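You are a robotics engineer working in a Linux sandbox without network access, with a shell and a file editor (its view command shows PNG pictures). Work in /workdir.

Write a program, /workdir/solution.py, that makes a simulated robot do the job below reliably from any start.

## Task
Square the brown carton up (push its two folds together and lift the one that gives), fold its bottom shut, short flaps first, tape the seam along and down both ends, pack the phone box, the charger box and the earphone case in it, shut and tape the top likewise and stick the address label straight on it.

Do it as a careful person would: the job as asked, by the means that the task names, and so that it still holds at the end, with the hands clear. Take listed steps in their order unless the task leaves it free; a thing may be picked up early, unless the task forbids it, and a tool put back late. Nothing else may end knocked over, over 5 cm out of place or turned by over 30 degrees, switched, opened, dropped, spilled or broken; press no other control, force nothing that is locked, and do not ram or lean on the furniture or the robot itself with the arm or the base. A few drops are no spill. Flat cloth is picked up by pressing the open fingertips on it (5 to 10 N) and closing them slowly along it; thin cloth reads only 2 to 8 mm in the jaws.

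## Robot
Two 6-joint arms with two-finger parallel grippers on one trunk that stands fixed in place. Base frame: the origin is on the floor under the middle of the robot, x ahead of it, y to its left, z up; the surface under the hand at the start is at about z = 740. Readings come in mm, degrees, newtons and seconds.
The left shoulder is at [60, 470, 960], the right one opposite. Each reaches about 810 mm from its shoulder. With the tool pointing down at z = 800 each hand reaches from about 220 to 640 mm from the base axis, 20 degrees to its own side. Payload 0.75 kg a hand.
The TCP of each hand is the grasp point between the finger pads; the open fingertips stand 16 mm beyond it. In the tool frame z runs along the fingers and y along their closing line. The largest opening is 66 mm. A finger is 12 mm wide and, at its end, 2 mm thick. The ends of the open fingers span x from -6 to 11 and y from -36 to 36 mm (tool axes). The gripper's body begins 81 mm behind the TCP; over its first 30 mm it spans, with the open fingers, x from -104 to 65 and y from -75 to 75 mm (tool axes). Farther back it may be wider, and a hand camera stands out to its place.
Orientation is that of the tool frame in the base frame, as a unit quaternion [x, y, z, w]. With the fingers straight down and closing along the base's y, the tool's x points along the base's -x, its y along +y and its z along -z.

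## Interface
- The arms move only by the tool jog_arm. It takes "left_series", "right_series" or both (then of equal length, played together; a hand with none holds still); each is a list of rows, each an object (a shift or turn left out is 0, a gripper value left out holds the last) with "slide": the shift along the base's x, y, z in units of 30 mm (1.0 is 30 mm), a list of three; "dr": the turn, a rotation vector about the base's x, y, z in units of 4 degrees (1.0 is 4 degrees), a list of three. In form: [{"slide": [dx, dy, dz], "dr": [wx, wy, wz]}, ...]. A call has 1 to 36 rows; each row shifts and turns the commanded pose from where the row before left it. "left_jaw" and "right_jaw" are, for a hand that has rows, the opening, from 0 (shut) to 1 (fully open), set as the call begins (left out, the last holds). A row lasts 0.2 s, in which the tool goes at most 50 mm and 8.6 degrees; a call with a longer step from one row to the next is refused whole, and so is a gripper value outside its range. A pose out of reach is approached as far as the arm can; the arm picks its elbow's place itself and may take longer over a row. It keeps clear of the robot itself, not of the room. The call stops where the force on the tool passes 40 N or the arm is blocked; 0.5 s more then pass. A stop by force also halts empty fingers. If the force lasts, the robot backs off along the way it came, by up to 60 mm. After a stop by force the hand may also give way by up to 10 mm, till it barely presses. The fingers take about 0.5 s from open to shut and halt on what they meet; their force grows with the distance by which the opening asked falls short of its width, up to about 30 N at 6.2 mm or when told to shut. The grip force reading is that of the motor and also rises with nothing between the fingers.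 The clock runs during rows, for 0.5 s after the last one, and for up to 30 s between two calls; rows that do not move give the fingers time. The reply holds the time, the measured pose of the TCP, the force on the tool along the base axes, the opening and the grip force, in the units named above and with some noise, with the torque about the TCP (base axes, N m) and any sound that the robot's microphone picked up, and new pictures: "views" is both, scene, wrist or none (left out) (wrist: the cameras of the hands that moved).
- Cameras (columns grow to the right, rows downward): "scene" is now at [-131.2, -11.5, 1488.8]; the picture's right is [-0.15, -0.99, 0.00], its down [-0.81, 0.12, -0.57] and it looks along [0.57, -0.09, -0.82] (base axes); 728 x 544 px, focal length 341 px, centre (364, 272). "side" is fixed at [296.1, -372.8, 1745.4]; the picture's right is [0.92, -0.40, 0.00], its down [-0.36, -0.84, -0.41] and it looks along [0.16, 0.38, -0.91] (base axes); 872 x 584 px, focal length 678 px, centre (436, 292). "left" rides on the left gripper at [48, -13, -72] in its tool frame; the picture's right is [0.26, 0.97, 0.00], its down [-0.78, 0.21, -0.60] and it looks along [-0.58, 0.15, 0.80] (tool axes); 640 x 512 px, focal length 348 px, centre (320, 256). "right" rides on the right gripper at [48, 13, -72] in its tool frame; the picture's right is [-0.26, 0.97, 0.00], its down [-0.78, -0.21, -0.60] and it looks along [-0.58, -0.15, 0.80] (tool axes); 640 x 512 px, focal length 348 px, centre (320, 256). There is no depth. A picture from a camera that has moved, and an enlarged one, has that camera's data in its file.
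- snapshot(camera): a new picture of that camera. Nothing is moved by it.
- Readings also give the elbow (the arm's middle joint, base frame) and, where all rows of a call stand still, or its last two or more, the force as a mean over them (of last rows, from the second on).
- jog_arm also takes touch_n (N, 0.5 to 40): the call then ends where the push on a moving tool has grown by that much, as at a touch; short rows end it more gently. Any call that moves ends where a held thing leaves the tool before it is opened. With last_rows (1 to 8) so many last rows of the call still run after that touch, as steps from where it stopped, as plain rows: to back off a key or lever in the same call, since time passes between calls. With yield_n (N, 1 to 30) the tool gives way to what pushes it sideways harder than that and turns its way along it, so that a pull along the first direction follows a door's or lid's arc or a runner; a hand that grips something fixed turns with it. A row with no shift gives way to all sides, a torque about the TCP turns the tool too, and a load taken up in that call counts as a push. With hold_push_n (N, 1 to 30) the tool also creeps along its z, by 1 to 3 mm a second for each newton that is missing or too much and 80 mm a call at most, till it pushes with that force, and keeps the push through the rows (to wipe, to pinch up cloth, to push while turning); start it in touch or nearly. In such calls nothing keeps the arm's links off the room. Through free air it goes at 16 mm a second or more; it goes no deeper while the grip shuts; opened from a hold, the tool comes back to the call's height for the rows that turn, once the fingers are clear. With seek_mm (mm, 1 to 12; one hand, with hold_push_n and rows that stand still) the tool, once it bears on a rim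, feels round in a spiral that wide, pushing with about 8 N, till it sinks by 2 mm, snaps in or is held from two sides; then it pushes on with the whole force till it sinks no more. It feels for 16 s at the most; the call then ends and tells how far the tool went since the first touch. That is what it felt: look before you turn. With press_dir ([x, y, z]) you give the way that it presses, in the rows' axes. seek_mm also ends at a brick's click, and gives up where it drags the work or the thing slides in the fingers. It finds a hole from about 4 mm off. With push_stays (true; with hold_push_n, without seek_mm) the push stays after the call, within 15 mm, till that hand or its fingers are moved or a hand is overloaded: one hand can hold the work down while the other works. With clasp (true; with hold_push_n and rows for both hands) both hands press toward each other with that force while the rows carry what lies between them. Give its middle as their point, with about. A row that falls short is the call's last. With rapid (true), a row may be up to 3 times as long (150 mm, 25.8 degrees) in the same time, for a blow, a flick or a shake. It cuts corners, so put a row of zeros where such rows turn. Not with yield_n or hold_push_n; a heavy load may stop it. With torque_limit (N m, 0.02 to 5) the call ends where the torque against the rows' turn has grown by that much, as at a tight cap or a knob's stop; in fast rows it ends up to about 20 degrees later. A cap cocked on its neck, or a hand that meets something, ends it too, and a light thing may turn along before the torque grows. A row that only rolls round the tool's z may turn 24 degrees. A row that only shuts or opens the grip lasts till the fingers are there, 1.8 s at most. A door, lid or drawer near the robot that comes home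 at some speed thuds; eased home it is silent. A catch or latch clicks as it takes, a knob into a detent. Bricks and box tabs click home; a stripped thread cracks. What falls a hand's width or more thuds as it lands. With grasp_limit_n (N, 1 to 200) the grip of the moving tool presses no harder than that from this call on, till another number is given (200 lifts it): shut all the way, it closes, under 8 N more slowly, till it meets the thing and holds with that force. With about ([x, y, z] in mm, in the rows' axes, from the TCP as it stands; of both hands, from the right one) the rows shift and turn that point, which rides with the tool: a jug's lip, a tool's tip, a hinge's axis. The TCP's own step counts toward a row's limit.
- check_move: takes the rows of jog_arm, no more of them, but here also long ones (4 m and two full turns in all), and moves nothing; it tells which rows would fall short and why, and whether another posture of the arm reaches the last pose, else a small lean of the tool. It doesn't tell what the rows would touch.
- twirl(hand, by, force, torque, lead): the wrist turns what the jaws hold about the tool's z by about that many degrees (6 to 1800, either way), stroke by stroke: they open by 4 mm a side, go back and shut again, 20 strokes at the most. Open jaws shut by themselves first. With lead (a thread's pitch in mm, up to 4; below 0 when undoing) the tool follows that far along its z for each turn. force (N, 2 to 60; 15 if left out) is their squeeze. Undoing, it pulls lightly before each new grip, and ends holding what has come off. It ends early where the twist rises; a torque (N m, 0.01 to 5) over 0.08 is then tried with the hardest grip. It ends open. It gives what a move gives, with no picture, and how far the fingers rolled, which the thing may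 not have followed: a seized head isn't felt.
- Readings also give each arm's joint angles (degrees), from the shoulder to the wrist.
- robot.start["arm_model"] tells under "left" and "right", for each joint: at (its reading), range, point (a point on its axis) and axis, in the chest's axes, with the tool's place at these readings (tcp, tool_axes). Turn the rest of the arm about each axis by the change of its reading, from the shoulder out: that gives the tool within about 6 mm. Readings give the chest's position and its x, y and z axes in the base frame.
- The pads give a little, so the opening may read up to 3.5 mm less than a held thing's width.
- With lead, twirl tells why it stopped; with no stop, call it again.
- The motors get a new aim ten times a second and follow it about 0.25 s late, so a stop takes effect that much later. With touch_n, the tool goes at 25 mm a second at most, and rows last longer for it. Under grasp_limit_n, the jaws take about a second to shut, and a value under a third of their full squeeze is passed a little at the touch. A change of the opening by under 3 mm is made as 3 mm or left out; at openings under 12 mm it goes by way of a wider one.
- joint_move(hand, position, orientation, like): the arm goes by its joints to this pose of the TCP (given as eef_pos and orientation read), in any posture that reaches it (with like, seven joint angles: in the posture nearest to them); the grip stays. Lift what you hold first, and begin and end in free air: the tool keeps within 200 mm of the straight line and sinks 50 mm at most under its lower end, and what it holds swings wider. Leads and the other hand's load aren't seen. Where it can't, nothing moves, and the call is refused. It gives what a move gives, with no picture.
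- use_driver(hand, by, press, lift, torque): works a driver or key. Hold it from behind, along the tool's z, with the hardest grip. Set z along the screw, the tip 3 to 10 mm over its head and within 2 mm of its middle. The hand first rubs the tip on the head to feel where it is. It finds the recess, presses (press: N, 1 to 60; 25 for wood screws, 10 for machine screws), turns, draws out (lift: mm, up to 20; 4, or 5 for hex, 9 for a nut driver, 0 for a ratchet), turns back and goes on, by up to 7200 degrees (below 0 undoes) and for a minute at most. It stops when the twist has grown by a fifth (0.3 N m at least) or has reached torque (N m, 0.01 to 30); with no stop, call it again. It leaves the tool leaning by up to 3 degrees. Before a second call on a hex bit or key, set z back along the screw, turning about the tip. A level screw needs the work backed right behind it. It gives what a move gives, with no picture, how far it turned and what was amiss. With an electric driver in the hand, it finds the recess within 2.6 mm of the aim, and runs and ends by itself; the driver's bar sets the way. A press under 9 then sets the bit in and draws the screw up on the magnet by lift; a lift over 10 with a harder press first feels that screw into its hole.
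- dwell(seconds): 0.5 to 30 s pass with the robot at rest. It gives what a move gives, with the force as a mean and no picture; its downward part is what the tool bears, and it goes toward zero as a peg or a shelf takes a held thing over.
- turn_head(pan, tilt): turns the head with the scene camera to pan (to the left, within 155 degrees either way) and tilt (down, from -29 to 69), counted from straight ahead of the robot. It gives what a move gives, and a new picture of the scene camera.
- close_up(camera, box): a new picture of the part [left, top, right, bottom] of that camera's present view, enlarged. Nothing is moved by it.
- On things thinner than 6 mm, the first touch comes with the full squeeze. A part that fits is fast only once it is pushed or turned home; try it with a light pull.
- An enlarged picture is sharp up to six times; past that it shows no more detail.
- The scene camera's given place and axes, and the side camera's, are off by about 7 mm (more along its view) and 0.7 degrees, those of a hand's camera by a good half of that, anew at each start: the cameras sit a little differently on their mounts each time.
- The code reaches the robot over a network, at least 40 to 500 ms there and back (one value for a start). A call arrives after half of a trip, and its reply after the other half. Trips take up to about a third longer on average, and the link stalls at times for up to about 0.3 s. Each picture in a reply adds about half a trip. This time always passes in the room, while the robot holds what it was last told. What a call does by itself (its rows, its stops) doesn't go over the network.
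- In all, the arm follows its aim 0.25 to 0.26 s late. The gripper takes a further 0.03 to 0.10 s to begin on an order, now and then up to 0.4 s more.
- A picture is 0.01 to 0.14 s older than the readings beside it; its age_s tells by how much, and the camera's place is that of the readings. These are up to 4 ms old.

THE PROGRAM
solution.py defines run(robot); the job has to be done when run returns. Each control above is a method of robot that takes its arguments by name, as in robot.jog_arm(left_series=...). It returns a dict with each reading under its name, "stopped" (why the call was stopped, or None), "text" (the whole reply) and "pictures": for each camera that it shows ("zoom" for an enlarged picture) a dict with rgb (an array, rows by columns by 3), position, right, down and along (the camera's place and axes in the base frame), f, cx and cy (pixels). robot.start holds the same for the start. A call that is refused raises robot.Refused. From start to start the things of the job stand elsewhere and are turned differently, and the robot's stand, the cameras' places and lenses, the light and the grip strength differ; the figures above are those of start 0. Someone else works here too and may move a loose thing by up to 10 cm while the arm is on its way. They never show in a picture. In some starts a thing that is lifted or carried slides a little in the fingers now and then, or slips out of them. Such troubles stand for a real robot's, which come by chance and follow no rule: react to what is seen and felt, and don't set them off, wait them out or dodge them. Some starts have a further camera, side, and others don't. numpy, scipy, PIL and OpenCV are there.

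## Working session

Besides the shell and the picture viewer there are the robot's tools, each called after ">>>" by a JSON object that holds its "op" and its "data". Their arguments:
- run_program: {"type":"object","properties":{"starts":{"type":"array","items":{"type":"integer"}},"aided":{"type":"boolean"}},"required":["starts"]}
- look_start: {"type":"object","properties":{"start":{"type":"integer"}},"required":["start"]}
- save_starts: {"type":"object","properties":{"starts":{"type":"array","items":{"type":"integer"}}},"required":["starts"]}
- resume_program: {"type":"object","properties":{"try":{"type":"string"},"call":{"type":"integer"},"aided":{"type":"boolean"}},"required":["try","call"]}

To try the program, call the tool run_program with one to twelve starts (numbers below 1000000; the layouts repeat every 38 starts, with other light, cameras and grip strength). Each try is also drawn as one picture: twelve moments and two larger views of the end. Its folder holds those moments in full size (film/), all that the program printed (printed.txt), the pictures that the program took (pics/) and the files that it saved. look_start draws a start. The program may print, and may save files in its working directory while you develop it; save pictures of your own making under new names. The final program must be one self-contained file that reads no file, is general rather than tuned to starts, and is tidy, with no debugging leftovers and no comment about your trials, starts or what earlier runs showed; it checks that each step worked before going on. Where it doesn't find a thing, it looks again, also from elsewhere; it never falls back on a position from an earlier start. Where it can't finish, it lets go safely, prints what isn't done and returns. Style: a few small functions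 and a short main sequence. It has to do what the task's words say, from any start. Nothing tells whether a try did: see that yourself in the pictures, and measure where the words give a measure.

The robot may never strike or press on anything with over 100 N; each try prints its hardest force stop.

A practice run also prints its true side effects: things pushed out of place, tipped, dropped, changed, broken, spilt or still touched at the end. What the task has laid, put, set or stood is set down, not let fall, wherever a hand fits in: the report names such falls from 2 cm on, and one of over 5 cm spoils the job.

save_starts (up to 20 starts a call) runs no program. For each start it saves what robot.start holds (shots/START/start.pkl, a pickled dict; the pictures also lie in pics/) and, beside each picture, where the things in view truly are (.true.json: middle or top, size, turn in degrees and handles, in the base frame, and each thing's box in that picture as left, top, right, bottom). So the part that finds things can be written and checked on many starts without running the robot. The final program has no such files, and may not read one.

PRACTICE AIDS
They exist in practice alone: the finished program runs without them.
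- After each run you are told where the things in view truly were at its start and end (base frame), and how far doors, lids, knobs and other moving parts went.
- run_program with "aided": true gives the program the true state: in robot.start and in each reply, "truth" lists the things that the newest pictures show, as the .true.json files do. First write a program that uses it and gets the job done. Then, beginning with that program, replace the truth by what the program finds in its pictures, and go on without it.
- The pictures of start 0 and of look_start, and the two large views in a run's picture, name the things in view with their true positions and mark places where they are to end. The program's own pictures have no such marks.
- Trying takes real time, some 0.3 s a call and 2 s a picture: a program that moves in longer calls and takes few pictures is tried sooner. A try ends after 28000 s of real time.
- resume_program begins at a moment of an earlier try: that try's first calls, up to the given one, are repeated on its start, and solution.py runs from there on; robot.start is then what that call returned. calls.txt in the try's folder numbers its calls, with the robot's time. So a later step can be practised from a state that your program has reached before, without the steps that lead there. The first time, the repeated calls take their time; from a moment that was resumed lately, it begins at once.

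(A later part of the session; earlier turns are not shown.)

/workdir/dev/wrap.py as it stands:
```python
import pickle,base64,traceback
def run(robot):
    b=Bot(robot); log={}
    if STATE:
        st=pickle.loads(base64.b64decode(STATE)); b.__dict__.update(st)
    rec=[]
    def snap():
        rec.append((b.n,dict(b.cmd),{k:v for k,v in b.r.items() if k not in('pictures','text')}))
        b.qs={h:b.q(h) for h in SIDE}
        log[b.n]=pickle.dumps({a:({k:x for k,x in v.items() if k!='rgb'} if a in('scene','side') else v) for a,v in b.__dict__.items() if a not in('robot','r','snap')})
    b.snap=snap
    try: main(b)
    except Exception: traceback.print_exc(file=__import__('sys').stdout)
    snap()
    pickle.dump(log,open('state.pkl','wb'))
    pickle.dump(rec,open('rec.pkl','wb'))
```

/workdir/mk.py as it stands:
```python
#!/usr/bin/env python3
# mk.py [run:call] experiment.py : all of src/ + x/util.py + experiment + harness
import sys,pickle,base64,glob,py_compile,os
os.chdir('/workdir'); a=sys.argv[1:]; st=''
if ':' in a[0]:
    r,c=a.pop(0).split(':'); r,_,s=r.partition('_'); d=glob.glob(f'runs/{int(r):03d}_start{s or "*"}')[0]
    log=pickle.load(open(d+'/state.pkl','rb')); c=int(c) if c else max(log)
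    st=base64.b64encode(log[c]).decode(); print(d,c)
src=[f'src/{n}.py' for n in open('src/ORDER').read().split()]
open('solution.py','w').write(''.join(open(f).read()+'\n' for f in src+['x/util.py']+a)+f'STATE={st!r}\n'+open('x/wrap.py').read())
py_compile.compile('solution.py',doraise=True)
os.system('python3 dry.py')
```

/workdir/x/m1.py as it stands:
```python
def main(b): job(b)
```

```bash
cd /workdir && cat src/scene.py; grep -n "def hold_shut" -A32 src/flaps.py; grep -n "def press_on" -A18 src/flaps.py
```

```text
# ---------------------------------------------------------------- where things are

# A standing carton: the middle of its upper rim, at the height of the long flaps' hinges, the way of its seam, how far it
# is off square, how far its upper flaps are folded in, from the side that the seam points to on, and whether tape holds them.
Box = namedtuple('Box', 'top along skew flaps taped', defaults=(0.0, UPRIGHT, False))
# A lying carton: the middle of its lower right edge, the way to its left fold, and how far it is open.
Tube = namedtuple('Tube', 'corner along opening')
LONG_SIDES, SHORT_SIDES = (90, 270), (0, 180)       # in degrees from the way of the seam
SIDES = LONG_SIDES + SHORT_SIDES
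# The part of the table where a thing is looked for: its middle and half sizes, and how far the thing may be turned.
WHEREABOUTS = {'goods': ((450, 10), (220, 290), 90), 'label': ((610, 110), (170, 200), 50),
               'tape gun': ((520, -500), (170, 170), 50)}
# The score from which a match is trusted.
SURE = {'phone box': 0.33, 'charger box': 0.33, 'earphone case': 0.28, 'label': 0.33, 'tape gun': 0.3, 'held gun': 0.2,
        'fallen gun': 0.25, 'carton': 0.26}


def block_round(gun, margin=0):
    return Thing(at_height(gun.p + gun.R @ vec(-141, 51, 0), TABLE), gun.R[:, 0], (307 + 2 * margin, 125 + 2 * margin, 58))


def model_of(box):
    return BOTTOM_UP if box.top[2] > TABLE + WALL + FLAP / 2 else TOP_UP


def values_of(box):
    return vec(*box.top[:2], yaw_of(box.along), box.skew, *box.flaps)


class Scene:
    """Where the things of the job were last seen."""

    def __init__(self):
        self.edge = self.mat = self.carton = self.tube = self.box = self.gun = self.gun_home = self.label = None
        self.side, self.back = -600, 700
        self.goods, self.places = {}, {}        # the goods known to lie on the table; where each thing was last
        self.misses, self.doubts = [], []       # grips that missed; places at which a hand's camera made nothing out

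    @property
    def feeder(self):
        label = self.label
        return [label, Thing(label.centre + 26 * label.along, label.along, (120, 122, 75))] if label else []

    @property
    def wall(self):
        return Thing(vec(0, self.side - 516, TABLE), X, (4000, 1000, 2000))

    @property
    def placard(self):
        return Thing(vec(self.back + 200, -260, TABLE), X, (400, 480, 100))

    def screens(self):
        """The blocks that may hide a thing on the table, or whose print may be taken for one."""
        blocks = [(self.placard.centre + 50 * Z, np.eye(3), np.divide(self.placard.size, 2))]
        return blocks + (model_of(self.box)(values_of(self.box), ZERO).blocks if self.box else [])

    def obstacles(self):
        return [thing for thing in (self.carton, self.gun and block_round(self.gun), *self.feeder, *self.goods.values()) if thing]

    def note(self, name, values, height=0.0):
        centre, along = vec(*values[:2], TABLE + height), level(values[2])
        self.places[name] = centre
        if name == 'tape gun':
            self.gun = lying_gun(GUN_HUB, *values)
        elif name == 'label':
            self.label = Thing(centre, along, SIZES[name])
        else:
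            self.goods[name] = Thing(centre, along, SIZES[name])

    def note_tube(self, x, y, yaw, opening):
        along, overhang, height = level(yaw), SHORT * cos(opening), SHORT * sin(opening) + 2 * CARD
        self.box, self.tube = None, Tube(vec(x, y, TABLE) + along * (overhang - LONG / 2), along, opening)
        self.carton = Thing(vec(x, y, TABLE) + along * overhang / 2, along, (LONG + abs(overhang), WALL + 2 * FLAP, height))

    def note_box(self, box):
        rise, spread = FLAP * cos(min(map(abs, box.flaps))), -FLAP * sin(min(0, *box.flaps))
        size = (LONG + 8, SHORT + 8 + 2 * spread, box.top[2] - TABLE + rise + 2)
        self.box, self.carton = box, Thing(at_height(box.top, TABLE), box.along, size)


def make_sure(rig, name, point, radius, match_in, least=0.7):
    """Looks, if need be again and from elsewhere, till the views give a good match; gives its values.

    In poor light a fair one, with at least this part of the score, will do if several looks agree on it.
    """
    seen = []
    for views in views_of(rig, point, radius):
        seen.append(match_in(views))
        if seen[-1].score > SURE[name]:
            return seen[-1].values
    values, score = best_of(seen)
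    if score > least * SURE[name] and sum(norm(match.values[:2] - values[:2]) < 12 for match in seen) > len(seen) / 2:
        return values
    raise Trouble(f'the {name} is nowhere to be seen')


def find(rig, name):
    """Finds a good, the label or the tape gun: near where it was last, or else wherever such a thing may lie."""
    def look_within(middle, reach, **options):
        def match_in(views):
            return search(views, KINDS[name], vec(*middle, 0), reach, swing, screens)

        rig.scene.note(name, make_sure(rig, name, vec(*middle, TABLE + 30), max(reach) + 110, match_in, **options))

    screens = () if name == 'tape gun' else rig.scene.screens()
    *area, swing = WHEREABOUTS['goods' if name in STOWAGE else name]
    if name in rig.scene.places:
        with suppress(Trouble):
            return look_within(rig.scene.places[name][:2], (125, 125), least=1)
    look_within(*area)


def find_fallen_gun(rig):
    """Finds the tape gun where it belongs, or else by its handle, whichever way round and up it has come to lie."""
    def model(values, eye):
        return gun_at(lying_gun(GUN_HANDLE, *values), eye)

    def match_in(views):
        views = [view.without(rig.scene.carton) for view in views]
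        x, y, yaw = search(views, HANDLE, middle, (230, 300), 90).values
        options = [(vec(x, y, yaw + about, upturned), 36, 8) for about, upturned in product((0, 180), (0, 1))]
        return best_of(locate(views, model, [guess], (reach, reach), swing, 5, 2, vec(10, 10, 5, 0.1))
                       for guess, reach, swing in options + [(at_home, 70, 35)])

    home, middle = rig.scene.gun_home, vec(460, -370, 0)
    at_home = vec(*(home.p + home.R @ GUN_HANDLE)[:2], yaw_of(home.R[:, 0]), 0)
    rig.scene.gun = lying_gun(GUN_HANDLE, *make_sure(rig, 'fallen gun', middle + TABLE * Z, 400, match_in))
    return rig.scene.gun


def match_close(views, name, centre, along):
    """The best match of a thing from close by, where an error in the hand's height shows on a box; that is the last value."""
    def model(values, eye):
        return placed(KINDS[name].model(values[:3], eye - values[3] * Z), values[3] * Z, np.eye(3))

    def within(reach, swing, *changes):
        guesses = [vec(*centre[:2], yaw_of(along), centre[2] - TABLE) + (0, 0, *change) for change in ((0, 0), *changes)]
        return locate(views, model, guesses, (reach, reach), swing, 4, spread=vec(10, 10, 5, 3 if 'box' in name else 0.01))

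    if name == 'earphone case':
        near = within(12, 8, (90, 0))
    else:
        near = within(10, 8, *[(0, -7), (0, 4)] * int('box' in name and centre[2] == TABLE))
    far = within(80, 0)
    return far if far.score > near.score + 0.06 else near


def confirm(rig, arm, name, centre, along):
    """Looks from a hand at what it is about to take; tells whether it is still there, and notes where it is if that shows.

    If the hand's camera makes nothing out, the thing has to be found again; when it is then where it was, that will do.
    """
    scene, (values, score) = rig.scene, match_close([look(rig, arm.camera)], name, centre, along)
    there = norm(values[:2] - centre[:2]) < 22
    if score > SURE[name] * (0.7 if there else 1):
        scene.note(name, values[:3], values[3])
        return there
    if any(norm(centre[:2] - place) < 12 for place in scene.doubts):
        return True
    scene.doubts.append(centre[:2])
    scene.goods.pop(name, None)
    return False


def match_flat(views):
    values, score = locate(views, LYING, [vec(420, -240, 90)], (190, 210), 110, 10, 5)
    return Match(np.r_[values, 2], score)


def roof_of(tube):
    """The middle of the lying carton's upper wall."""
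    return tube.corner + tube.along * (LONG / 2 - SHORT * cos(tube.opening)) + Z * (SHORT * sin(tube.opening) + 1.5 * CARD)


def match_tube(views, tube, reach, swing):
    """The best match of the lying carton, however far it is open, within reach and swing of where it is expected."""
    spread = vec(10, 10, 5, 8)
    guesses = [vec(*roof_of(tube._replace(opening=opening))[:2], yaw_of(tube.along), opening) for opening in (2, 30, 55, 88)]
    values = locate(views, LYING, guesses, reach, swing, 8, 1, spread).values
    return refine(views, LYING, tune(views, LYING, values, 3, np.arange(2, 110, 3)), spread)


def find_flat(rig):
    rig.scene.note_tube(*make_sure(rig, 'carton', vec(430, -170, TABLE), 400, match_flat))


def find_tube(rig):
    tube = rig.scene.tube
    middle = tube.corner + 35 * tube.along + 60 * Z
    rig.scene.note_tube(*make_sure(rig, 'carton', middle, 290, lambda views: match_tube(views, tube, (45, 70), 16)))


def match_box(views, box, reach, swing, sides=SIDES, skews=(-7, 0, 7)):
    """The best match of the standing carton within reach and swing of this one; the flaps on these sides may stand anyhow."""
    model, spread = model_of(box), vec(10, 10, 5, 5, 8, 8, 8, 8)
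    guesses = [values_of(box._replace(skew=box.skew + skew)) for skew in skews]
    values = locate(views, model, guesses, (reach, reach), swing, 7, 2, spread).values
    expected = refine(views, model, values, spread)
    values = tune(views, model, values, 3, values[3] + steps(9, 3))
    for side in sides:
        if side % 180 or min(values[5::2]) < 70:
            values = tune(views, model, values, 4 + side // 90, np.arange(-42, 91, 4) if side % 180 else np.arange(-10, 103, 4))
    return best_of([expected, refine(views, model, values, spread)])


def find_box(rig, box, *sides, reach=28, swing=12):
    """Finds the standing carton, which is expected as given, and how far the flaps on these sides are folded in."""
    def match_in(views):
        match = match_box(views, box, reach, swing, sides, (0,))
        for enough, wider in ((0.31, 35), (SURE['carton'], 90)):
            if match.score < enough:
                match = best_of([match, match_box(views, box, 120, wider, () if box.taped else SIDES)])
        return match

    x, y, yaw, skew, *flaps = make_sure(rig, 'carton', box.top - 20 * Z, 190 + reach, match_in)
    rig.scene.note_box(Box(vec(x, y, box.top[2]), level(yaw), skew, tuple(flaps), box.taped))
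    return rig.scene.box


def find_loose_carton(rig):
    """Finds the carton, whose flaps are still straight, whether it lies flat, lies open or stands."""
    def match_in(views):
        return best_of([match_flat(views), match_tube(views, tube, (130, 150), 45), match_box(views, box, 130, 90, ())])

    middle = vec(410, -170, TABLE)
    tube, box = Tube(middle - 35 * Y, Y, 2), Box(middle + vec(0, 50, FLAP + WALL), level(125))
    x, y, yaw, *more = make_sure(rig, 'carton', middle + 60 * Z, 400, match_in)
    if len(more) == 1:
        rig.scene.note_tube(x, y, yaw, *more)
    else:
        rig.scene.note_box(Box(vec(x, y, box.top[2]), level(yaw), more[0], tuple(more[1:])))


def survey(rig):
    rig.retire()
    rig.scene.edge, rig.scene.back, rig.scene.mat, rig.scene.side = bare_wood(look(rig, rig.head))
    for name in KINDS:
        find(rig, name)
    find_flat(rig)
154:def hold_shut(rig):
155-    """Lets the left hand take both long flaps over, which frees the right one."""
156-    (left, right), box = rig.arms, find_box(rig, rig.scene.box._replace(flaps=SHUT), *LONG_SIDES)
157-    if left.busy:
158-        rig.move({left: [on_long_flap(box, left, angle, gap) for angle, gap in ((70, 0), (50, 5), (55, 25))]}, speed=15)
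159-    press_on(rig, across_seam(box), 66); flaps(rig,'across')
160-    if right.busy:
161-        rig.move({right: [on_long_flap(box, right, 90), on_long_flap(box, right, 70, 70)]})
162-    if min(find_box(rig, box._replace(flaps=SHUT), *LONG_SIDES).flaps[1::2]) < 76:
163-        raise Trouble('the long flaps do not shut')
164-
165-
166-def fold_bottom(rig):
167-    spot = work_spot(rig.scene)
168-    fold_short_flaps(rig, spot, (91, 91), (160, 160))
169-    break_creases(rig, spot, 270, 90)
170-    push_long_flaps(rig, *rig.arms)
171-
172-
173-def on_end_wall(box, height, force=0.0):
174-    """The right hand's shut fingers across the end wall's edge, where their tips hold the short flap down."""
175-    near = cross(Z, box.along)
176-    toward = unit(0.4 * near - box.along)
177-    return Pose(hinge_of(box, 180)[0] + box.along * 26 + near * 22 + Z * (height - 4), leaning(toward, 52, x=toward), -force * Z)
178-
179-
180-def fold_top(rig):
181-    """The long flaps go in one by one: the goods leave the right short flap too high for them unless it is held down."""
182-    left, right = rig.arms
183-    fold_short_flaps(rig, work_spot(rig.scene), (91, 58), (160, 130))
184-    box = rig.scene.box
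185-    rig.swing({right: on_end_wall(box, 70)}, jaws={right: 0})
186-    rig.reach({right: on_end_wall(box, 30)})
145:def press_on(rig, pose, opening):
146-    """Takes the left hand off where it is, and holds the flaps down with it at this pose."""
147-    left = rig.left
148-    rig.move({left: [shifted(left.target, ZERO), shifted(left.target, 30 * Z)]}, speed=15)
149-    rig.swing({left: shifted(pose, 75 * Z)}, jaws={left: opening})
150-    rig.reach({left: shifted(pose, 60 * Z)})
151-    rig.move({left: [shifted(pose, ZERO, -4 * Z), shifted(pose, ZERO, -14 * Z)]}, speed=10)
152-
153-
154-def hold_shut(rig):
155-    """Lets the left hand take both long flaps over, which frees the right one."""
156-    (left, right), box = rig.arms, find_box(rig, rig.scene.box._replace(flaps=SHUT), *LONG_SIDES)
157-    if left.busy:
158-        rig.move({left: [on_long_flap(box, left, angle, gap) for angle, gap in ((70, 0), (50, 5), (55, 25))]}, speed=15)
159-    press_on(rig, across_seam(box), 66); flaps(rig,'across')
160-    if right.busy:
161-        rig.move({right: [on_long_flap(box, right, 90), on_long_flap(box, right, 70, 70)]})
162-    if min(find_box(rig, box._replace(flaps=SHUT), *LONG_SIDES).flaps[1::2]) < 76:
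163-        raise Trouble('the long flaps do not shut')
```

```bash
cd /workdir && cat x/util.py; grep -n "tape\|gun\|rip" runs/149_start127/log.txt | cut -c1-200 | head -90
```

```text
from scipy.optimize import least_squares
import pickle,base64,traceback,sys,io,time
DEV=[]
def tv(x): return np.array(x,float)
def fmt(x):
    if isinstance(x,(np.ndarray,tuple,list)): return '['+' '.join(fmt(v) for v in x)+']'
    return str(round(x)) if isinstance(x,(float,np.floating)) else str(x)
def pr(*a): print(' '.join(map(fmt,a)))
def true_flat(b):
    w=b.T['back wall']; a=level(yaw_of(w['axis'])-90)
    return at_height(tv(w['centre'])+a*75,TABLE),a
def true_box(b):
    c=b.T['brown carton']; f=tv(c['centre']); t=level(c['yaw']); th=b.T['left wall']['now']
    w=cross(Z,t); s=np.sign((tv(b.T['back wall']['centre'])-f)@w)
    m=f+s*w*76.6*sin(th)+t*75*cos(th)
    if t@(b.scene.box.along if b.scene.box else vec(-.3,1,0))<0: t=-t
    return at_height(m,TABLE),t,cross(Z,t)
def true_flaps(b):
    c,t,w=true_box(b); end='bottom' if b.T['left bottom flap']['pivot'][2]>b.T['left top flap']['pivot'][2] else 'top'
    F=[b.T[f'{h} {end} flap'] for h in('left','right','front','back') if f'{h} {end} flap' in b.T]
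    return [max(F,key=lambda f:unit(at_height(tv(f['pivot'])-c,0))@d)['now'] for d in(t,w,-t,-w)]
def flaps(b,tag='',*a):
    if 'DRY' in globals() or not b.T: return
    c,t,w=true_box(b); pr(' ',b.n,tag,true_flaps(b),'th',b.T['left wall']['now'],(c+b.gauge)[:2],yaw_of(t),*a,*[x for a in b.arms if a.pose.p[2]<1000 for x in(a.name[0],np.c_[t,w,Z].T@a.lag(),norm(b.F(a)))])
TN={'label':'address label','tape gun':'blue tape gun'}
def true_thing(T,k):
    t=T[TN.get(k,k)]; L,W,H=t['size']; return Thing(at_height(t['centre'],TABLE),level(t['yaw']+90*(W>L)),SIZES.get(k))
def true_scene(T):
    class B: pass
    B.T=T; lead=T.get('yellow test lead',{'centre':[325,386]})['centre']; s=Scene(); s.edge,s.mat=max(235,lead[0]-90),lead[1]-121
    s.goods={k:true_thing(T,k) for k in STOWAGE}; s.label=true_thing(T,'label'); s.carton=Thing(*true_flat(B),(370,248,12))
    g=T.get('blue tape gun',{'centre':[470,-500,769],'yaw':0}); G=turn(Z,g['yaw']); s.note_tube(*(s.carton.centre-75*s.carton.along)[:2],yaw_of(s.carton.along),2); s.gun=Pose(tv(g['centre'])+G@vec(141.5,-50.5,0),G)
    return s
def true_gun(b,G0):
    t=b.T['blue tape gun']; c=tv(t['centre']); h=tv(t['handles'][0])
    def res(w):
        G=Rotation.from_rotvec(w).as_matrix()@G0; hz=math.hypot(G[0,0],G[1,0])
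        return np.r_[c+G@vec(-93.8,-16.9,0)-h,2*(math.degrees(math.acos(np.clip(G[2,2],-1,1)))-t['tilt']),2*hz*wrap(yaw_of(G[:,0])-t['yaw']),w*10]
    G=Rotation.from_rotvec(least_squares(res,np.zeros(3)).x).as_matrix()@G0
    return Pose(c+G@vec(141.5,-50.5,0)+b.gauge,G)
def gsee(b,tag,box,end=None):
    if 'DRY' in globals() or not b.T: return
    h=b.right; g=true_gun(b,h.pose.R); c,t,w=true_box(b); B=np.c_[t,w,Z]; c=c+b.gauge; c0=b.dev.setdefault(round(box.top[2]),c)
    pr(' ',b.n,tag,'r',B.T@(g.p-at_height(c,box.top[2]+2)),'al',yaw_of((-g.R[2,0],-g.R[:,0]@t)),'lag',B.T@h.lag(),'box',(B.T@(c-c0))[:2],' '.join(b.dev.pop('news',[])))
def fsee(b,tag):
    if 'DRY' in globals() or not b.T: return
    c=b.T['brown carton']; pr(' ',b.n,tag,tv(c['centre']),c['yaw'],c['tilt'],*[x for a in b.arms for x in (a.name[0],a.lag(),b.F(a),a.width)])
def psee(b,tag,name,box,arm):
    if 'DRY' in globals() or not b.T: return
    g=b.T[name]; c,t,w=true_box(b); B=np.c_[t,-w,Z]
    pr(' ',b.n,tag,name[:5],B.T@(tv(g['centre'])-c+TABLE*Z),'tilt',g['tilt'],'box',(B.T@(c+b.gauge-box.top))[:2],true_flaps(b),'lag',B.T@arm.lag(),arm.width)
def lsee(b,tag):
    if 'DRY' in globals() or not b.T: return
    t=b.T['address label']; L=b.left; c,a,w=true_box(b); B=np.c_[a,w,Z]
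    pr(' ',b.n,tag,B.T@(tv(t['centre'])-c+TABLE*Z),'yaw',wrap(t['yaw']+90-yaw_of(a),180),'tilt',t['tilt'],t['foot_top_z'],'lag',L.lag(),L.width,*b.dev.pop('news',[]))
    b.zoom(L.pose.p,130)
def hsee(b,tag):
    if 'DRY' in globals() or not b.T: return
    g=b.T['blue tape gun']; h=b.right; pr(' ',b.n,tag,tv(g['centre']),g['yaw'],g['tilt'],tv(g['handles'][0]),'hand',h.pose.p,h.lag(),b.F(h),h.width)
def inlook(b,k,v,c):
    if 'DRY' not in globals(): pr(' ',b.n,'inside',k,v.shot.camera.name,c*1000); keep(b,'in',[v],args=(b.scene.box,))
def packed(v):
    s=v.shot; return dict(s.picture,rgb=cv2.imencode('.png',v.rgb)[1],cam=s.camera.name,joints=s.joints,width=s.width,limbs=s.limbs)
def keep(b,tag,views,**k):
    if 'DRY' not in globals(): pickle.dump(dict(k,views=[packed(v) for v in views],T=dict(b.T),gauge=b.gauge,errors={c.name:c.errors for c in(b.head,b.left.camera,b.right.camera)}),open(f'v{b.n:03d}_{tag}.pkl','wb'))
def hook(f):
    name=f.__name__[1:]; old=globals()[name]; globals()[name]=lambda *a,**k:f(old,*a,**k)
if 'DRY' not in globals():
    @hook
    def _refine(old,views,*a,**k):
        m=old(views,*a,**k); b=DEV[0]
        if b.last is None or b.last[0] is not views or m.score>b.last[1].score or len(m.values)==8: b.last=views,m
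        return m
    @hook
    def _match_gun(old,views,gun):
        m=old(views,gun); b=DEV[0]; e=[]
        if b.T:
            f=slipped(gun,m.values); g=true_gun(b,f.R); c,t,_=true_box(b); R=turn(Z,wrap(yaw_of(b.scene.box.along)-yaw_of(t))); g=Pose(at_height(b.scene.box.top,TABLE)+R@(g.p-b.gauge-c),R@g.R); e=['e',g.R.T@(f.p-g.p)]
            keep(b,'gun',views,args=(gun,g,0))
        pr(b.n,'gun',m.values,m.score*100,*e); return m
    def thing_err(b,k):
        s=b.scene; t=s.label if k=='label' else s.goods.get(k) or Thing(s.gun.p-s.gun.R@vec(141.5,-50.5,0),s.gun.R[:,0],0)
        if TN.get(k,k) not in b.T: return ''
        g=true_thing(b.T,k); e=at_height(t.centre-g.centre,0)
        if k=='phone box' and not b.gauge.any(): b.gauge=e; pr('gauge',e)
        return np.r_[(e-b.gauge)[:2],wrap(yaw_of(t.along)-yaw_of(g.along),180)]
    @hook
    def _find(old,b,k):
        try: old(b,k)
        except Trouble: keep(b,k[:4],b.last[0]); raise
        e=thing_err(b,k); vs,m=b.last
        if len(e) and abs(e).max()>4 or len(vs)>1 or m.score<SURE[k]+.06: pr(b.n,'find',k,e,m.score*100,len(vs)); keep(b,k[:4],vs)
    @hook
    def _confirm(old,b,arm,k,*a):
        r=old(b,arm,k,*a); pr(b.n,'confirm',k[:4],arm.name[0],r,thing_err(b,k),b.last[1].score*100); keep(b,'c'+k[:4],b.last[0],args=a); return r
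    @hook
    def _find_fallen_gun(old,b):
        try: g=old(b)
        finally: keep(b,'fallen',b.last[0],args=(b.scene.carton,))
        t=b.T.get('blue tape gun'); pr(b.n,'fallen',g.p+g.R@GUN_HANDLE,yaw_of(g.R[:,0]),g.R[2,2],*([tv(t['handles'][0]),t['yaw'],t['tilt']] if t else [])); return g
    @hook
    def _find_loose_carton(old,b):
        try: old(b)
        finally: keep(b,'loose',b.last[0])
        pr(b.n,'loose',b.scene.box or b.scene.tube)
    @hook
    def _tape_marks(old,view,*a): keep(DEV[0],'tape',[view],args=a); return old(view,*a)
    @hook
    def _find_flat(old,b):
        old(b); f=b.scene.carton; pr(b.n,'flat',f.centre[:2],yaw_of(f.along),b.last[1].score*100,*(['e',(f.centre-true_flat(b)[0]-b.gauge)[:2],wrap(yaw_of(f.along)-yaw_of(true_flat(b)[1]))] if b.T else [])); return f
    @hook
    def _find_tube(old,b):
        t=b.scene.tube
        try: old(b); r=b.scene.tube
        finally: keep(b,'tube',b.last[0],args=(t,))
        c=b.T.get('brown carton'); pr(b.n,'tube',r[0][:2],yaw_of(r[1]),r[2],b.last[1].score*100,*(['true',b.T['left wall']['now']] if c else [])); return r
    @hook
    def _match_box(old,views,box,*a,**k):
        m=old(views,box,*a,**k); b=DEV[0]; v=m.values; keep(b,'box',views,args=(box,*a)); e=[]
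        if b.T: c,t,w=true_box(b); e=['e',(v[:2]-(c+b.gauge)[:2]),wrap(v[2]-yaw_of(t)),'th',b.T['left wall']['now'],v[4:]-true_flaps(b)]
        pr(b.n,'box',v[:2],v[2],v[3],v[4:],m.score*100,*e); return m
def steps_of(b,*fs):
    for f in fs:
        if 'DRY' not in globals(): print(f'== {b.n} {f.__name__} {b.r["time"]:.0f}s')
        f(b)
def dev_trouble(b,e):
    if 'DRY' in globals(): raise e
    print('RETRY',b.n,str(e)[:60],where(e)); b.show('at')
def job(b,first=0,last=99):
    for name,step in list(STEPS.items())[first:last]:
        if 'DRY' not in globals(): print(f'== {b.n} {name} {b.r["time"]:.0f}s')
        if not attempt(b,step): print('FAIL',b.n,name); return
8:58 find tape gun [-11 3 -2] 55 1
19:== 130 shut and tape its bottom 318s
37:203 confirm tape r True [-3 3 -1] 46
38:  213 gripped r [484 -529 754] lag [1 -1 -1] [4 -1 0] 22
39:219 gun [1 0 0 5 -4 4] 40 e [5 2 -1]
41:  224 [-125 -52 -46 8] r [-127 2 -50] al -45 lag [0 -2 -2] box [0 0] rip
42:  225 [-125 -8 -35 8] r [-126 -1 -7] al -33 lag [-5 0 -5] box [0 0] rip
43:  226 [-125 -2 -35 8] r [-120 -5 6] al -35 lag [-12 2 -13] box [0 0] rip
46:  229 [-45 12 1 1 9] r [-41 -4 12] al 1 lag [-3 -5 4] box [0 0] snap, rip
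47:  230 [-15 12 8 1 9] r [-14 -9 11] al 7 lag [1 0 1] box [0 0] rip
48:  238 [15 12 14 1 9] r [17 -5 12] al 13 lag [-1 2 0] box [0 0] rip
49:  239 [45 12 23 1 9] r [45 -6 12] al 24 lag [0 3 0] box [0 0] rip
50:  240 [72 12 33 1 9] r [72 -5 12] al 33 lag [0 1 1] box [0 0] rip
51:  241 [95 12 40 1 9] r [97 -6 11] al 40 lag [-3 2 1] box [0 0] rip
56:  246 [125 -18 53 -8 1] r [124 -10 -14] al 52 lag [9 4 -9] box [0 0] rip
57:  247 [116 -52 53 -8] r [123 -4 -52] al 49 lag [10 4 -14] box [0 0] rip
64:   tape 4 [[74 70 69] [25 25 26]]
69:281 confirm tape r True [-2 3 0] 44
70:  289 gripped r [490 -528 753] lag [-1 1 0] [0 0 5] 22
71:295 gun [0 0 -1 5 -1 4] 43 e [5 3 -1]
73:  300 [-125 -52 -46 9] r [-127 1 -53] al -43 lag [-2 0 -3] box [1 -1] rip
74:  301 [-125 -8 -35 9] r [-128 -3 -12] al -30 lag [-10 2 -8] box [2 -1] rip
76:  303 [-125 1 -35 7] r [-123 -7 3] al -31 lag [-14 3 -15] box [2 -1] rip
79:  306 [-95 12 -25 1 11] r [-97 1 11] al -22 lag [6 -6 9] box [2 -1] rip
80:  307 [-70 12 -11 1 11] r [-69 -7 11] al -10 lag [4 -5 3] box [2 -1] rip
81:  308 [-45 12 1 1 11] r [-41 -10 12] al 1 lag [1 -3 1] box [2 -1] rip
82:  309 [-15 12 8 1 11] r [-18 -15 12] al 9 lag [6 3 0] box [2 -1] rip
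83:  316 [15 12 14 1 11] r [14 -8 12] al 15 lag [3 4 0] box [2 -1] rip
84:  317 [45 12 23 1 11] r [38 -5 12] al 27 lag [4 2 1] box [2 -1] rip
85:  318 [72 12 33 1 11] r [67 -5 11] al 36 lag [2 1 3] box [2 -1] rip
86:  319 [95 12 40 1 11] r [90 -5 11] al 44 lag [-3 0 5] box [2 -1] rip
92:  325 [125 -18 53 -9 1] r [124 -12 -19] al 52 lag [14 4 -10] box [2 -1] rip
93:  326 [112 -52 53 -9] r [125 -1 -59] al 48 lag [10 2 -13] box [2 -1] rip
100:   tape 34 [[70 71 67] [27 26 28]]
147:== 471 shut and tape its top 1055s
168:555 confirm tape r True [-3 3 -1] 45
169:  561 gripped r [496 -524 753] lag [-2 0 -1] [6 -2 0] 22
170:567 gun [0 -2 1 1 -3 2] 38 e [2 1 3]
172:  572 [-125 -52 -46 8] r [-127 -3 -56] al -44 lag [1 0 -1] box [0 0] rip
173:  573 [-125 -8 -35 8] r [-126 -3 -15] al -32 lag [-5 0 -1] box [0 0] snap, rip
179:  579 [-95 12 -25 1 9] r [-96 1 11] al -23 lag [2 -3 7] box [0 0] rip
180:  580 [-70 12 -11 1 9] r [-70 -5 11] al -10 lag [3 -1 2] box [0 0] rip
181:  581 [-45 12 1 1 9] r [-43 -8 12] al 1 lag [0 -1 2] box [0 0] rip
182:  582 [-15 12 8 1 9] r [-13 -7 11] al 8 lag [1 0 1] box [0 0] rip
183:  590 [15 12 14 1 9] r [20 -9 12] al 14 lag [1 3 0] box [0 0] rip
184:  591 [45 12 23 1 9] r [48 -5 12] al 24 lag [0 4 0] box [0 0] rip
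185:  592 [72 12 33 1 9] r [75 -3 11] al 33 lag [-2 2 1] box [0 0] rip
186:  593 [95 12 40 1 9] r [97 -4 12] al 41 lag [-3 1 2] box [0 0] rip
191:  598 [125 -18 53 -8 1] r [126 -11 -12] al 53 lag [7 6 -10] box [0 0] rip
192:  599 [119 -52 53 -8] r [126 -8 -48] al 52 lag [5 4 -12] box [0 0] rip
193:  600 [119 -52 46 -8] r [125 -6 -55] al 43 lag [12 4 -10] box [0 0] snap, rip
199:   tape 28 [[66 66 65] [20 24 27]]
```

```bash
cd /workdir && ./mk.py x/m1.py 2>&1 | tail -3
```

```text
dry 25 ok 440 (l views_of 41/95/15) (l lay_label 92/28/163)
```

>>> {"op": "run_program", "data": {"starts": [190,196,204], "aided": true}}

```text
start 190: the program ran to its end; ended at 898 s after 320 calls; force stops 0; side effects: none; picture: runs/152_start190/film.png
truly, at the start (base frame, mm): phone box middle [328.0, 123.0, 757.0], turned -90.0 degrees; brown carton inside top [450.0, -99.0, 818.0], turned -128.0 degrees; charger box middle [413.0, 190.0, 757.0], turned -1.0 degrees; earphone case middle [442.0, 81.0, 752.0], turned -47.0 degrees; address label middle [587.0, 176.0, 815.0], turned -54.0 degrees; brown carton back bottom flap middle [323.0, -190.0, 751.0], turned to 0.0 degrees (shut 90.0, open 0.0); brown carton front bottom flap middle [415.0, -72.0, 742.0], turned to 0.0 degrees (shut 90.0, open 0.0); brown carton left bottom flap middle [440.0, -47.0, 748.0], turned to 0.0 degrees (shut 90.0, open 0.0); brown carton back wall middle [391.0, -243.0, 751.0], turned to 178.0 degrees (shut 90.0, open 0.0); brown carton left wall middle [505.0, -98.0, 748.0], turned to 2.0 degrees (shut 90.0, open 0.0); label feeder middle [608.0, 192.0, 777.0], turned -54.0 degrees; brown carton back top flap middle [459.0, -296.0, 751.0], turned to 0.0 degrees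 (shut 90.0, open 0.0); yellow test lead middle [325.0, 386.0, 743.0]; white test lead middle [430.0, 389.0, 742.0]; brown carton front top flap middle [551.0, -178.0, 742.0], turned to 0.0 degrees (shut 90.0, open 0.0); brown carton left top flap middle [570.0, -148.0, 748.0], turned to 0.0 degrees (shut 90.0, open 0.0)
truly, at the end (base frame, mm): brown carton middle [420.0, -55.0, 864.0], turned 136.0 degrees; phone box middle [301.0, 158.0, 757.0], turned -90.0 degrees; brown carton inside top [367.0, -111.0, 906.0], turned 136.0 degrees; charger box middle [413.0, 190.0, 757.0], turned -1.0 degrees; earphone case middle [443.0, 78.0, 752.0], turned 92.0 degrees; address label middle [587.0, 176.0, 815.0], turned -54.0 degrees; yellow banana plug middle [303.0, 533.0, 746.0], turned 0.0 degrees; yellow banana plug middle [347.0, 533.0, 746.0], turned 0.0 degrees; white usb plug middle [408.0, 531.0, 744.0], turned 0.0 degrees; yellow test lead middle [325.0, 386.0, 743.0]; white usb plug middle [452.0, 531.0, 744.0], turned 0.0 degrees; white test lead middle [430.0, 389.0, 742.0]; brown carton back bottom flap middle [331.0, -140.0, 935.0], turned to 53.4 degrees (shut 90.0, open 0.0); brown carton back wall middle [310.0, -162.0, 864.0], turned to 92.6 degrees (shut 90.0, open 0.0); brown carton left bottom flap middle [420.0, -158.0, 907.0], turned to 92.1 degrees (shut 90.0, open 0.0); brown carton left wall middle [446.0, -186.0, 864.0], turned to 87.4 degrees (shut 90.0, open 0.0)
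truly, parts that move: brown carton back bottom flap turns from 90 (shut) to 0 (open) degrees: 0 at the start, -21.8 to 90.5 on the way, 53.4 at the end; brown carton front bottom flap turns from 90 (shut) to 0 (open) degrees: 0 at the start, -7.7 to 90.4 on the way, 53.2 at the end; brown carton left bottom flap turns from 90 (shut) to 0 (open) degrees: 0 at the start, 0 to 151.8 on the way, 92.1 at the end; brown carton back wall turns from 90 (shut) to 0 (open) degrees: 178 at the start, 45 to 178 on the way, 92.6 at the end; brown carton left wall turns from 90 (shut) to 0 (open) degrees: 2 at the start, 2 to 135 on the way, 87.4 at the end; brown carton back top flap turns from 90 (shut) to 0 (open) degrees: 0 at the start, -1.6 to 2.1 on the way, 2 at the end; brown carton front top flap turns from 90 (shut) to 0 (open) degrees: 0 at the start, -0.8 to 2.1 on the way, -0.7 at the end; brown carton left top flap turns from 90 (shut) to 0 (open) degrees: 0 at the start, -1.1 to 0 on the way, -1 at the end
STOP 278 stopped in row 10 (right hand): the held thing left the tool; the commanded pose is now the measured one
RETRY 278 something slipped out of a hand move:344 < go:2154 < climb:2170 < tape_seam:2218 < seal:2272
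RETRY 293 the fallen gun is nowhere to be seen make_sure:1072 < find_fallen_gun:1105 < _find_fallen_gun:2581 < bring_gun_home:2084 < look_again:2446
RETRY 305 the fallen gun is nowhere to be seen make_sure:1072 < find_fallen_gun:1105 < _find_fallen_gun:2581 < bring_gun_home:2084 < look_again:2446
RETRY 317 the fallen gun is nowhere to be seen make_sure:1072 < find_fallen_gun:1105 < _find_fallen_gun:2581 < bring_gun_home:2084 < look_again:2446
FAIL 320 shut and tape its bottom
  317 at l [282 518 1065] lag [-2 2 -5] [5 1 3] 66 r [276 -515 1058] lag [4 -5 2] [2 -1 1] 66
FAIL 320 shut and tape its bottom

start 196: the program ran to its end; ended at 1047 s after 334 calls; force stops 0; side effects: none; picture: runs/152_start196/film.png
truly, at the start (base frame, mm): brown carton middle [329.0, -131.0, 742.0], turned -74.0 degrees; phone box middle [396.0, 95.0, 757.0], turned 29.0 degrees; brown carton inside top [288.0, -143.0, 818.0], turned -74.0 degrees; charger box middle [507.0, -89.0, 757.0], turned 143.0 degrees; earphone case middle [361.0, 210.0, 752.0], turned -65.0 degrees; address label middle [585.0, 89.0, 815.0], turned -86.0 degrees; brown carton left wall middle [319.0, -98.0, 748.0], turned to 2.0 degrees (shut 90.0, open 0.0); brown carton left bottom flap middle [240.0, -120.0, 748.0], turned to 0.0 degrees (shut 90.0, open 0.0); brown carton front bottom flap middle [246.0, -155.0, 742.0], turned to 0.0 degrees (shut 90.0, open 0.0); brown carton left top flap middle [399.0, -75.0, 748.0], turned to 0.0 degrees (shut 90.0, open 0.0); brown carton front top flap middle [412.0, -108.0, 742.0], turned to 0.0 degrees (shut 90.0, open 0.0); brown carton back wall middle [369.0, -276.0, 751.0], turned to 178.0 degrees (shut 90.0, open 0.0); brown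 carton back bottom flap middle [286.0, -299.0, 751.0], turned to 0.0 degrees (shut 90.0, open 0.0); brown carton back top flap middle [452.0, -252.0, 751.0], turned to 0.0 degrees (shut 90.0, open 0.0); yellow test lead middle [275.0, 386.0, 743.0]; white test lead middle [380.0, 389.0, 742.0]
truly, at the end (base frame, mm): brown carton middle [429.0, -44.0, 864.0], turned 134.0 degrees; phone box middle [448.0, 140.0, 757.0], turned 90.0 degrees; brown carton inside top [374.0, -98.0, 906.0], turned 134.0 degrees; charger box middle [559.0, -131.0, 757.0], turned 179.0 degrees; earphone case middle [361.0, 210.0, 752.0], turned -65.0 degrees; address label middle [585.0, 89.0, 815.0], turned -86.0 degrees; yellow banana plug middle [297.0, 533.0, 746.0], turned 0.0 degrees; yellow banana plug middle [253.0, 533.0, 746.0], turned 0.0 degrees; white usb plug middle [358.0, 531.0, 744.0], turned 0.0 degrees; white usb plug middle [402.0, 531.0, 744.0], turned 0.0 degrees; yellow test lead middle [275.0, 386.0, 743.0]; white test lead middle [380.0, 389.0, 742.0]; blue tape gun middle [487.0, -346.0, 827.0], turned 55.0 degrees; bench meter middle [550.0, 650.0, 790.0], turned -90.0 degrees; brown carton back wall middle [314.0, -147.0, 864.0], turned to 92.5 degrees (shut 90.0, open 0.0); brown carton left bottom flap middle [424.0, -147.0, 907.0], turned to 91.6 degrees (shut 90.0, open 0.0)
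truly, parts that move: brown carton left wall turns from 90 (shut) to 0 (open) degrees: 2 at the start, 2 to 135 on the way, 87.5 at the end; brown carton left bottom flap turns from 90 (shut) to 0 (open) degrees: 0 at the start, 0 to 149.8 on the way, 91.6 at the end; brown carton front bottom flap turns from 90 (shut) to 0 (open) degrees: 0 at the start, -6.1 to 90.4 on the way, 90.4 at the end; brown carton left top flap turns from 90 (shut) to 0 (open) degrees: 0 at the start, 0 to 0 on the way, 0 at the end; brown carton front top flap turns from 90 (shut) to 0 (open) degrees: 0 at the start, -2.4 to 1.8 on the way, 0.6 at the end; brown carton back wall turns from 90 (shut) to 0 (open) degrees: 178 at the start, 45 to 178 on the way, 92.5 at the end; brown carton back bottom flap turns from 90 (shut) to 0 (open) degrees: 0 at the start, -20.6 to 90.5 on the way, 90.4 at the end; brown carton back top flap turns from 90 (shut) to 0 (open) degrees: 0 at the start, 0 to 4.1 on the way, 1.1 at the end
STOP 293 stopped in row 29 (right hand): the held thing left the tool; the commanded pose is now the measured one
RETRY 293 something slipped out of a hand move:344 < return_gun:2034 < tape_seam:2226 < seal:2272
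RETRY 307 the fallen gun is nowhere to be seen make_sure:1072 < find_fallen_gun:1105 < _find_fallen_gun:2581 < bring_gun_home:2084 < look_again:2446
RETRY 319 the fallen gun is nowhere to be seen make_sure:1072 < find_fallen_gun:1105 < _find_fallen_gun:2581 < bring_gun_home:2084 < look_again:2446
RETRY 331 the fallen gun is nowhere to be seen make_sure:1072 < find_fallen_gun:1105 < _find_fallen_gun:2581 < bring_gun_home:2084 < look_again:2446
FAIL 334 shut and tape its bottom
  331 at l [283 518 1065] lag [-3 2 -5] [6 1 3] 66 r [280 -523 1062] lag [0 3 -2] [2 0 0] 66
FAIL 334 shut and tape its bottom

start 204: the program ran to its end; ended at 1795 s after 711 calls; force stops 0; side effects: none; picture: runs/152_start204/film.png
truly, at the start (base frame, mm): brown carton middle [373.0, -136.0, 742.0], turned -83.0 degrees; phone box middle [355.0, 123.0, 757.0], turned 60.0 degrees; brown carton inside top [331.0, -142.0, 818.0], turned -83.0 degrees; charger box middle [478.0, 107.0, 757.0], turned 65.0 degrees; earphone case middle [563.0, -36.0, 752.0], turned 102.0 degrees; address label middle [610.0, 115.0, 815.0], turned -83.0 degrees; brown carton left wall middle [368.0, -102.0, 748.0], turned to 2.0 degrees (shut 90.0, open 0.0); brown carton back wall middle [392.0, -285.0, 751.0], turned to 178.0 degrees (shut 90.0, open 0.0); brown carton front bottom flap middle [287.0, -148.0, 742.0], turned to 0.0 degrees (shut 90.0, open 0.0); brown carton front top flap middle [458.0, -125.0, 742.0], turned to 0.0 degrees (shut 90.0, open 0.0); brown carton left bottom flap middle [287.0, -112.0, 748.0], turned to 0.0 degrees (shut 90.0, open 0.0); brown carton left top flap middle [450.0, -91.0, 748.0], turned to 0.0 degrees (shut 90.0, open 0.0);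 brown carton back bottom flap middle [307.0, -296.0, 751.0], turned to 0.0 degrees (shut 90.0, open 0.0); brown carton back top flap middle [478.0, -274.0, 751.0], turned to 0.0 degrees (shut 90.0, open 0.0); blue tape gun middle [569.0, -503.0, 769.0], turned -1.0 degrees; yellow test lead middle [375.0, 337.0, 743.0]
truly, at the end (base frame, mm): brown carton middle [331.0, -163.0, 790.0], turned 138.0 degrees; phone box middle [428.0, -92.0, 764.0], turned -46.0 degrees; brown carton inside top [382.0, -106.0, 748.0], turned 138.0 degrees; charger box middle [364.0, -143.0, 763.0], turned 48.0 degrees; earphone case middle [396.0, -81.0, 793.0], turned -42.0 degrees; address label middle [358.0, -121.0, 840.0], turned -132.0 degrees; yellow banana plug middle [353.0, 484.0, 746.0], turned 0.0 degrees; yellow banana plug middle [397.0, 484.0, 746.0], turned 0.0 degrees; white usb plug middle [458.0, 482.0, 744.0], turned 0.0 degrees; yellow test lead middle [375.0, 337.0, 743.0]; white usb plug middle [502.0, 481.0, 744.0], turned 0.0 degrees; white test lead middle [480.0, 339.0, 742.0]; blue tape gun middle [577.0, -507.0, 769.0], turned 1.0 degrees
truly, parts that move: brown carton left wall turns from 90 (shut) to 0 (open) degrees: 2 at the start, 2 to 135 on the way, 87.6 at the end; brown carton back wall turns from 90 (shut) to 0 (open) degrees: 178 at the start, 45 to 178 on the way, 92.4 at the end; brown carton front bottom flap turns from 90 (shut) to 0 (open) degrees: 0 at the start, -4.6 to 90.4 on the way, 90 at the end; brown carton front top flap turns from 90 (shut) to 0 (open) degrees: 0 at the start, -59.9 to 90.4 on the way, 90.3 at the end; brown carton left bottom flap turns from 90 (shut) to 0 (open) degrees: 0 at the start, -0.7 to 150.2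 on the way, 89.7 at the end; brown carton left top flap turns from 90 (shut) to 0 (open) degrees: 0 at the start, -2.3 to 132.9 on the way, 90 at the end; brown carton back bottom flap turns from 90 (shut) to 0 (open) degrees: 0 at the start, -34.4 to 90.5 on the way, 90 at the end; brown carton back top flap turns from 90 (shut) to 0 (open) degrees: 0 at the start, -57.2 to 90.5 on the way, 90.2 at the end
STOP 71 stopped in row 4 (left hand): the held thing left the tool; the commanded pose is now the measured one
710 box [377 -109] 138 2 [85 90 101 86] 31 e [-2 0] 0 th 88 [-10 -1 11 -4]
label [-3 3 0]
```

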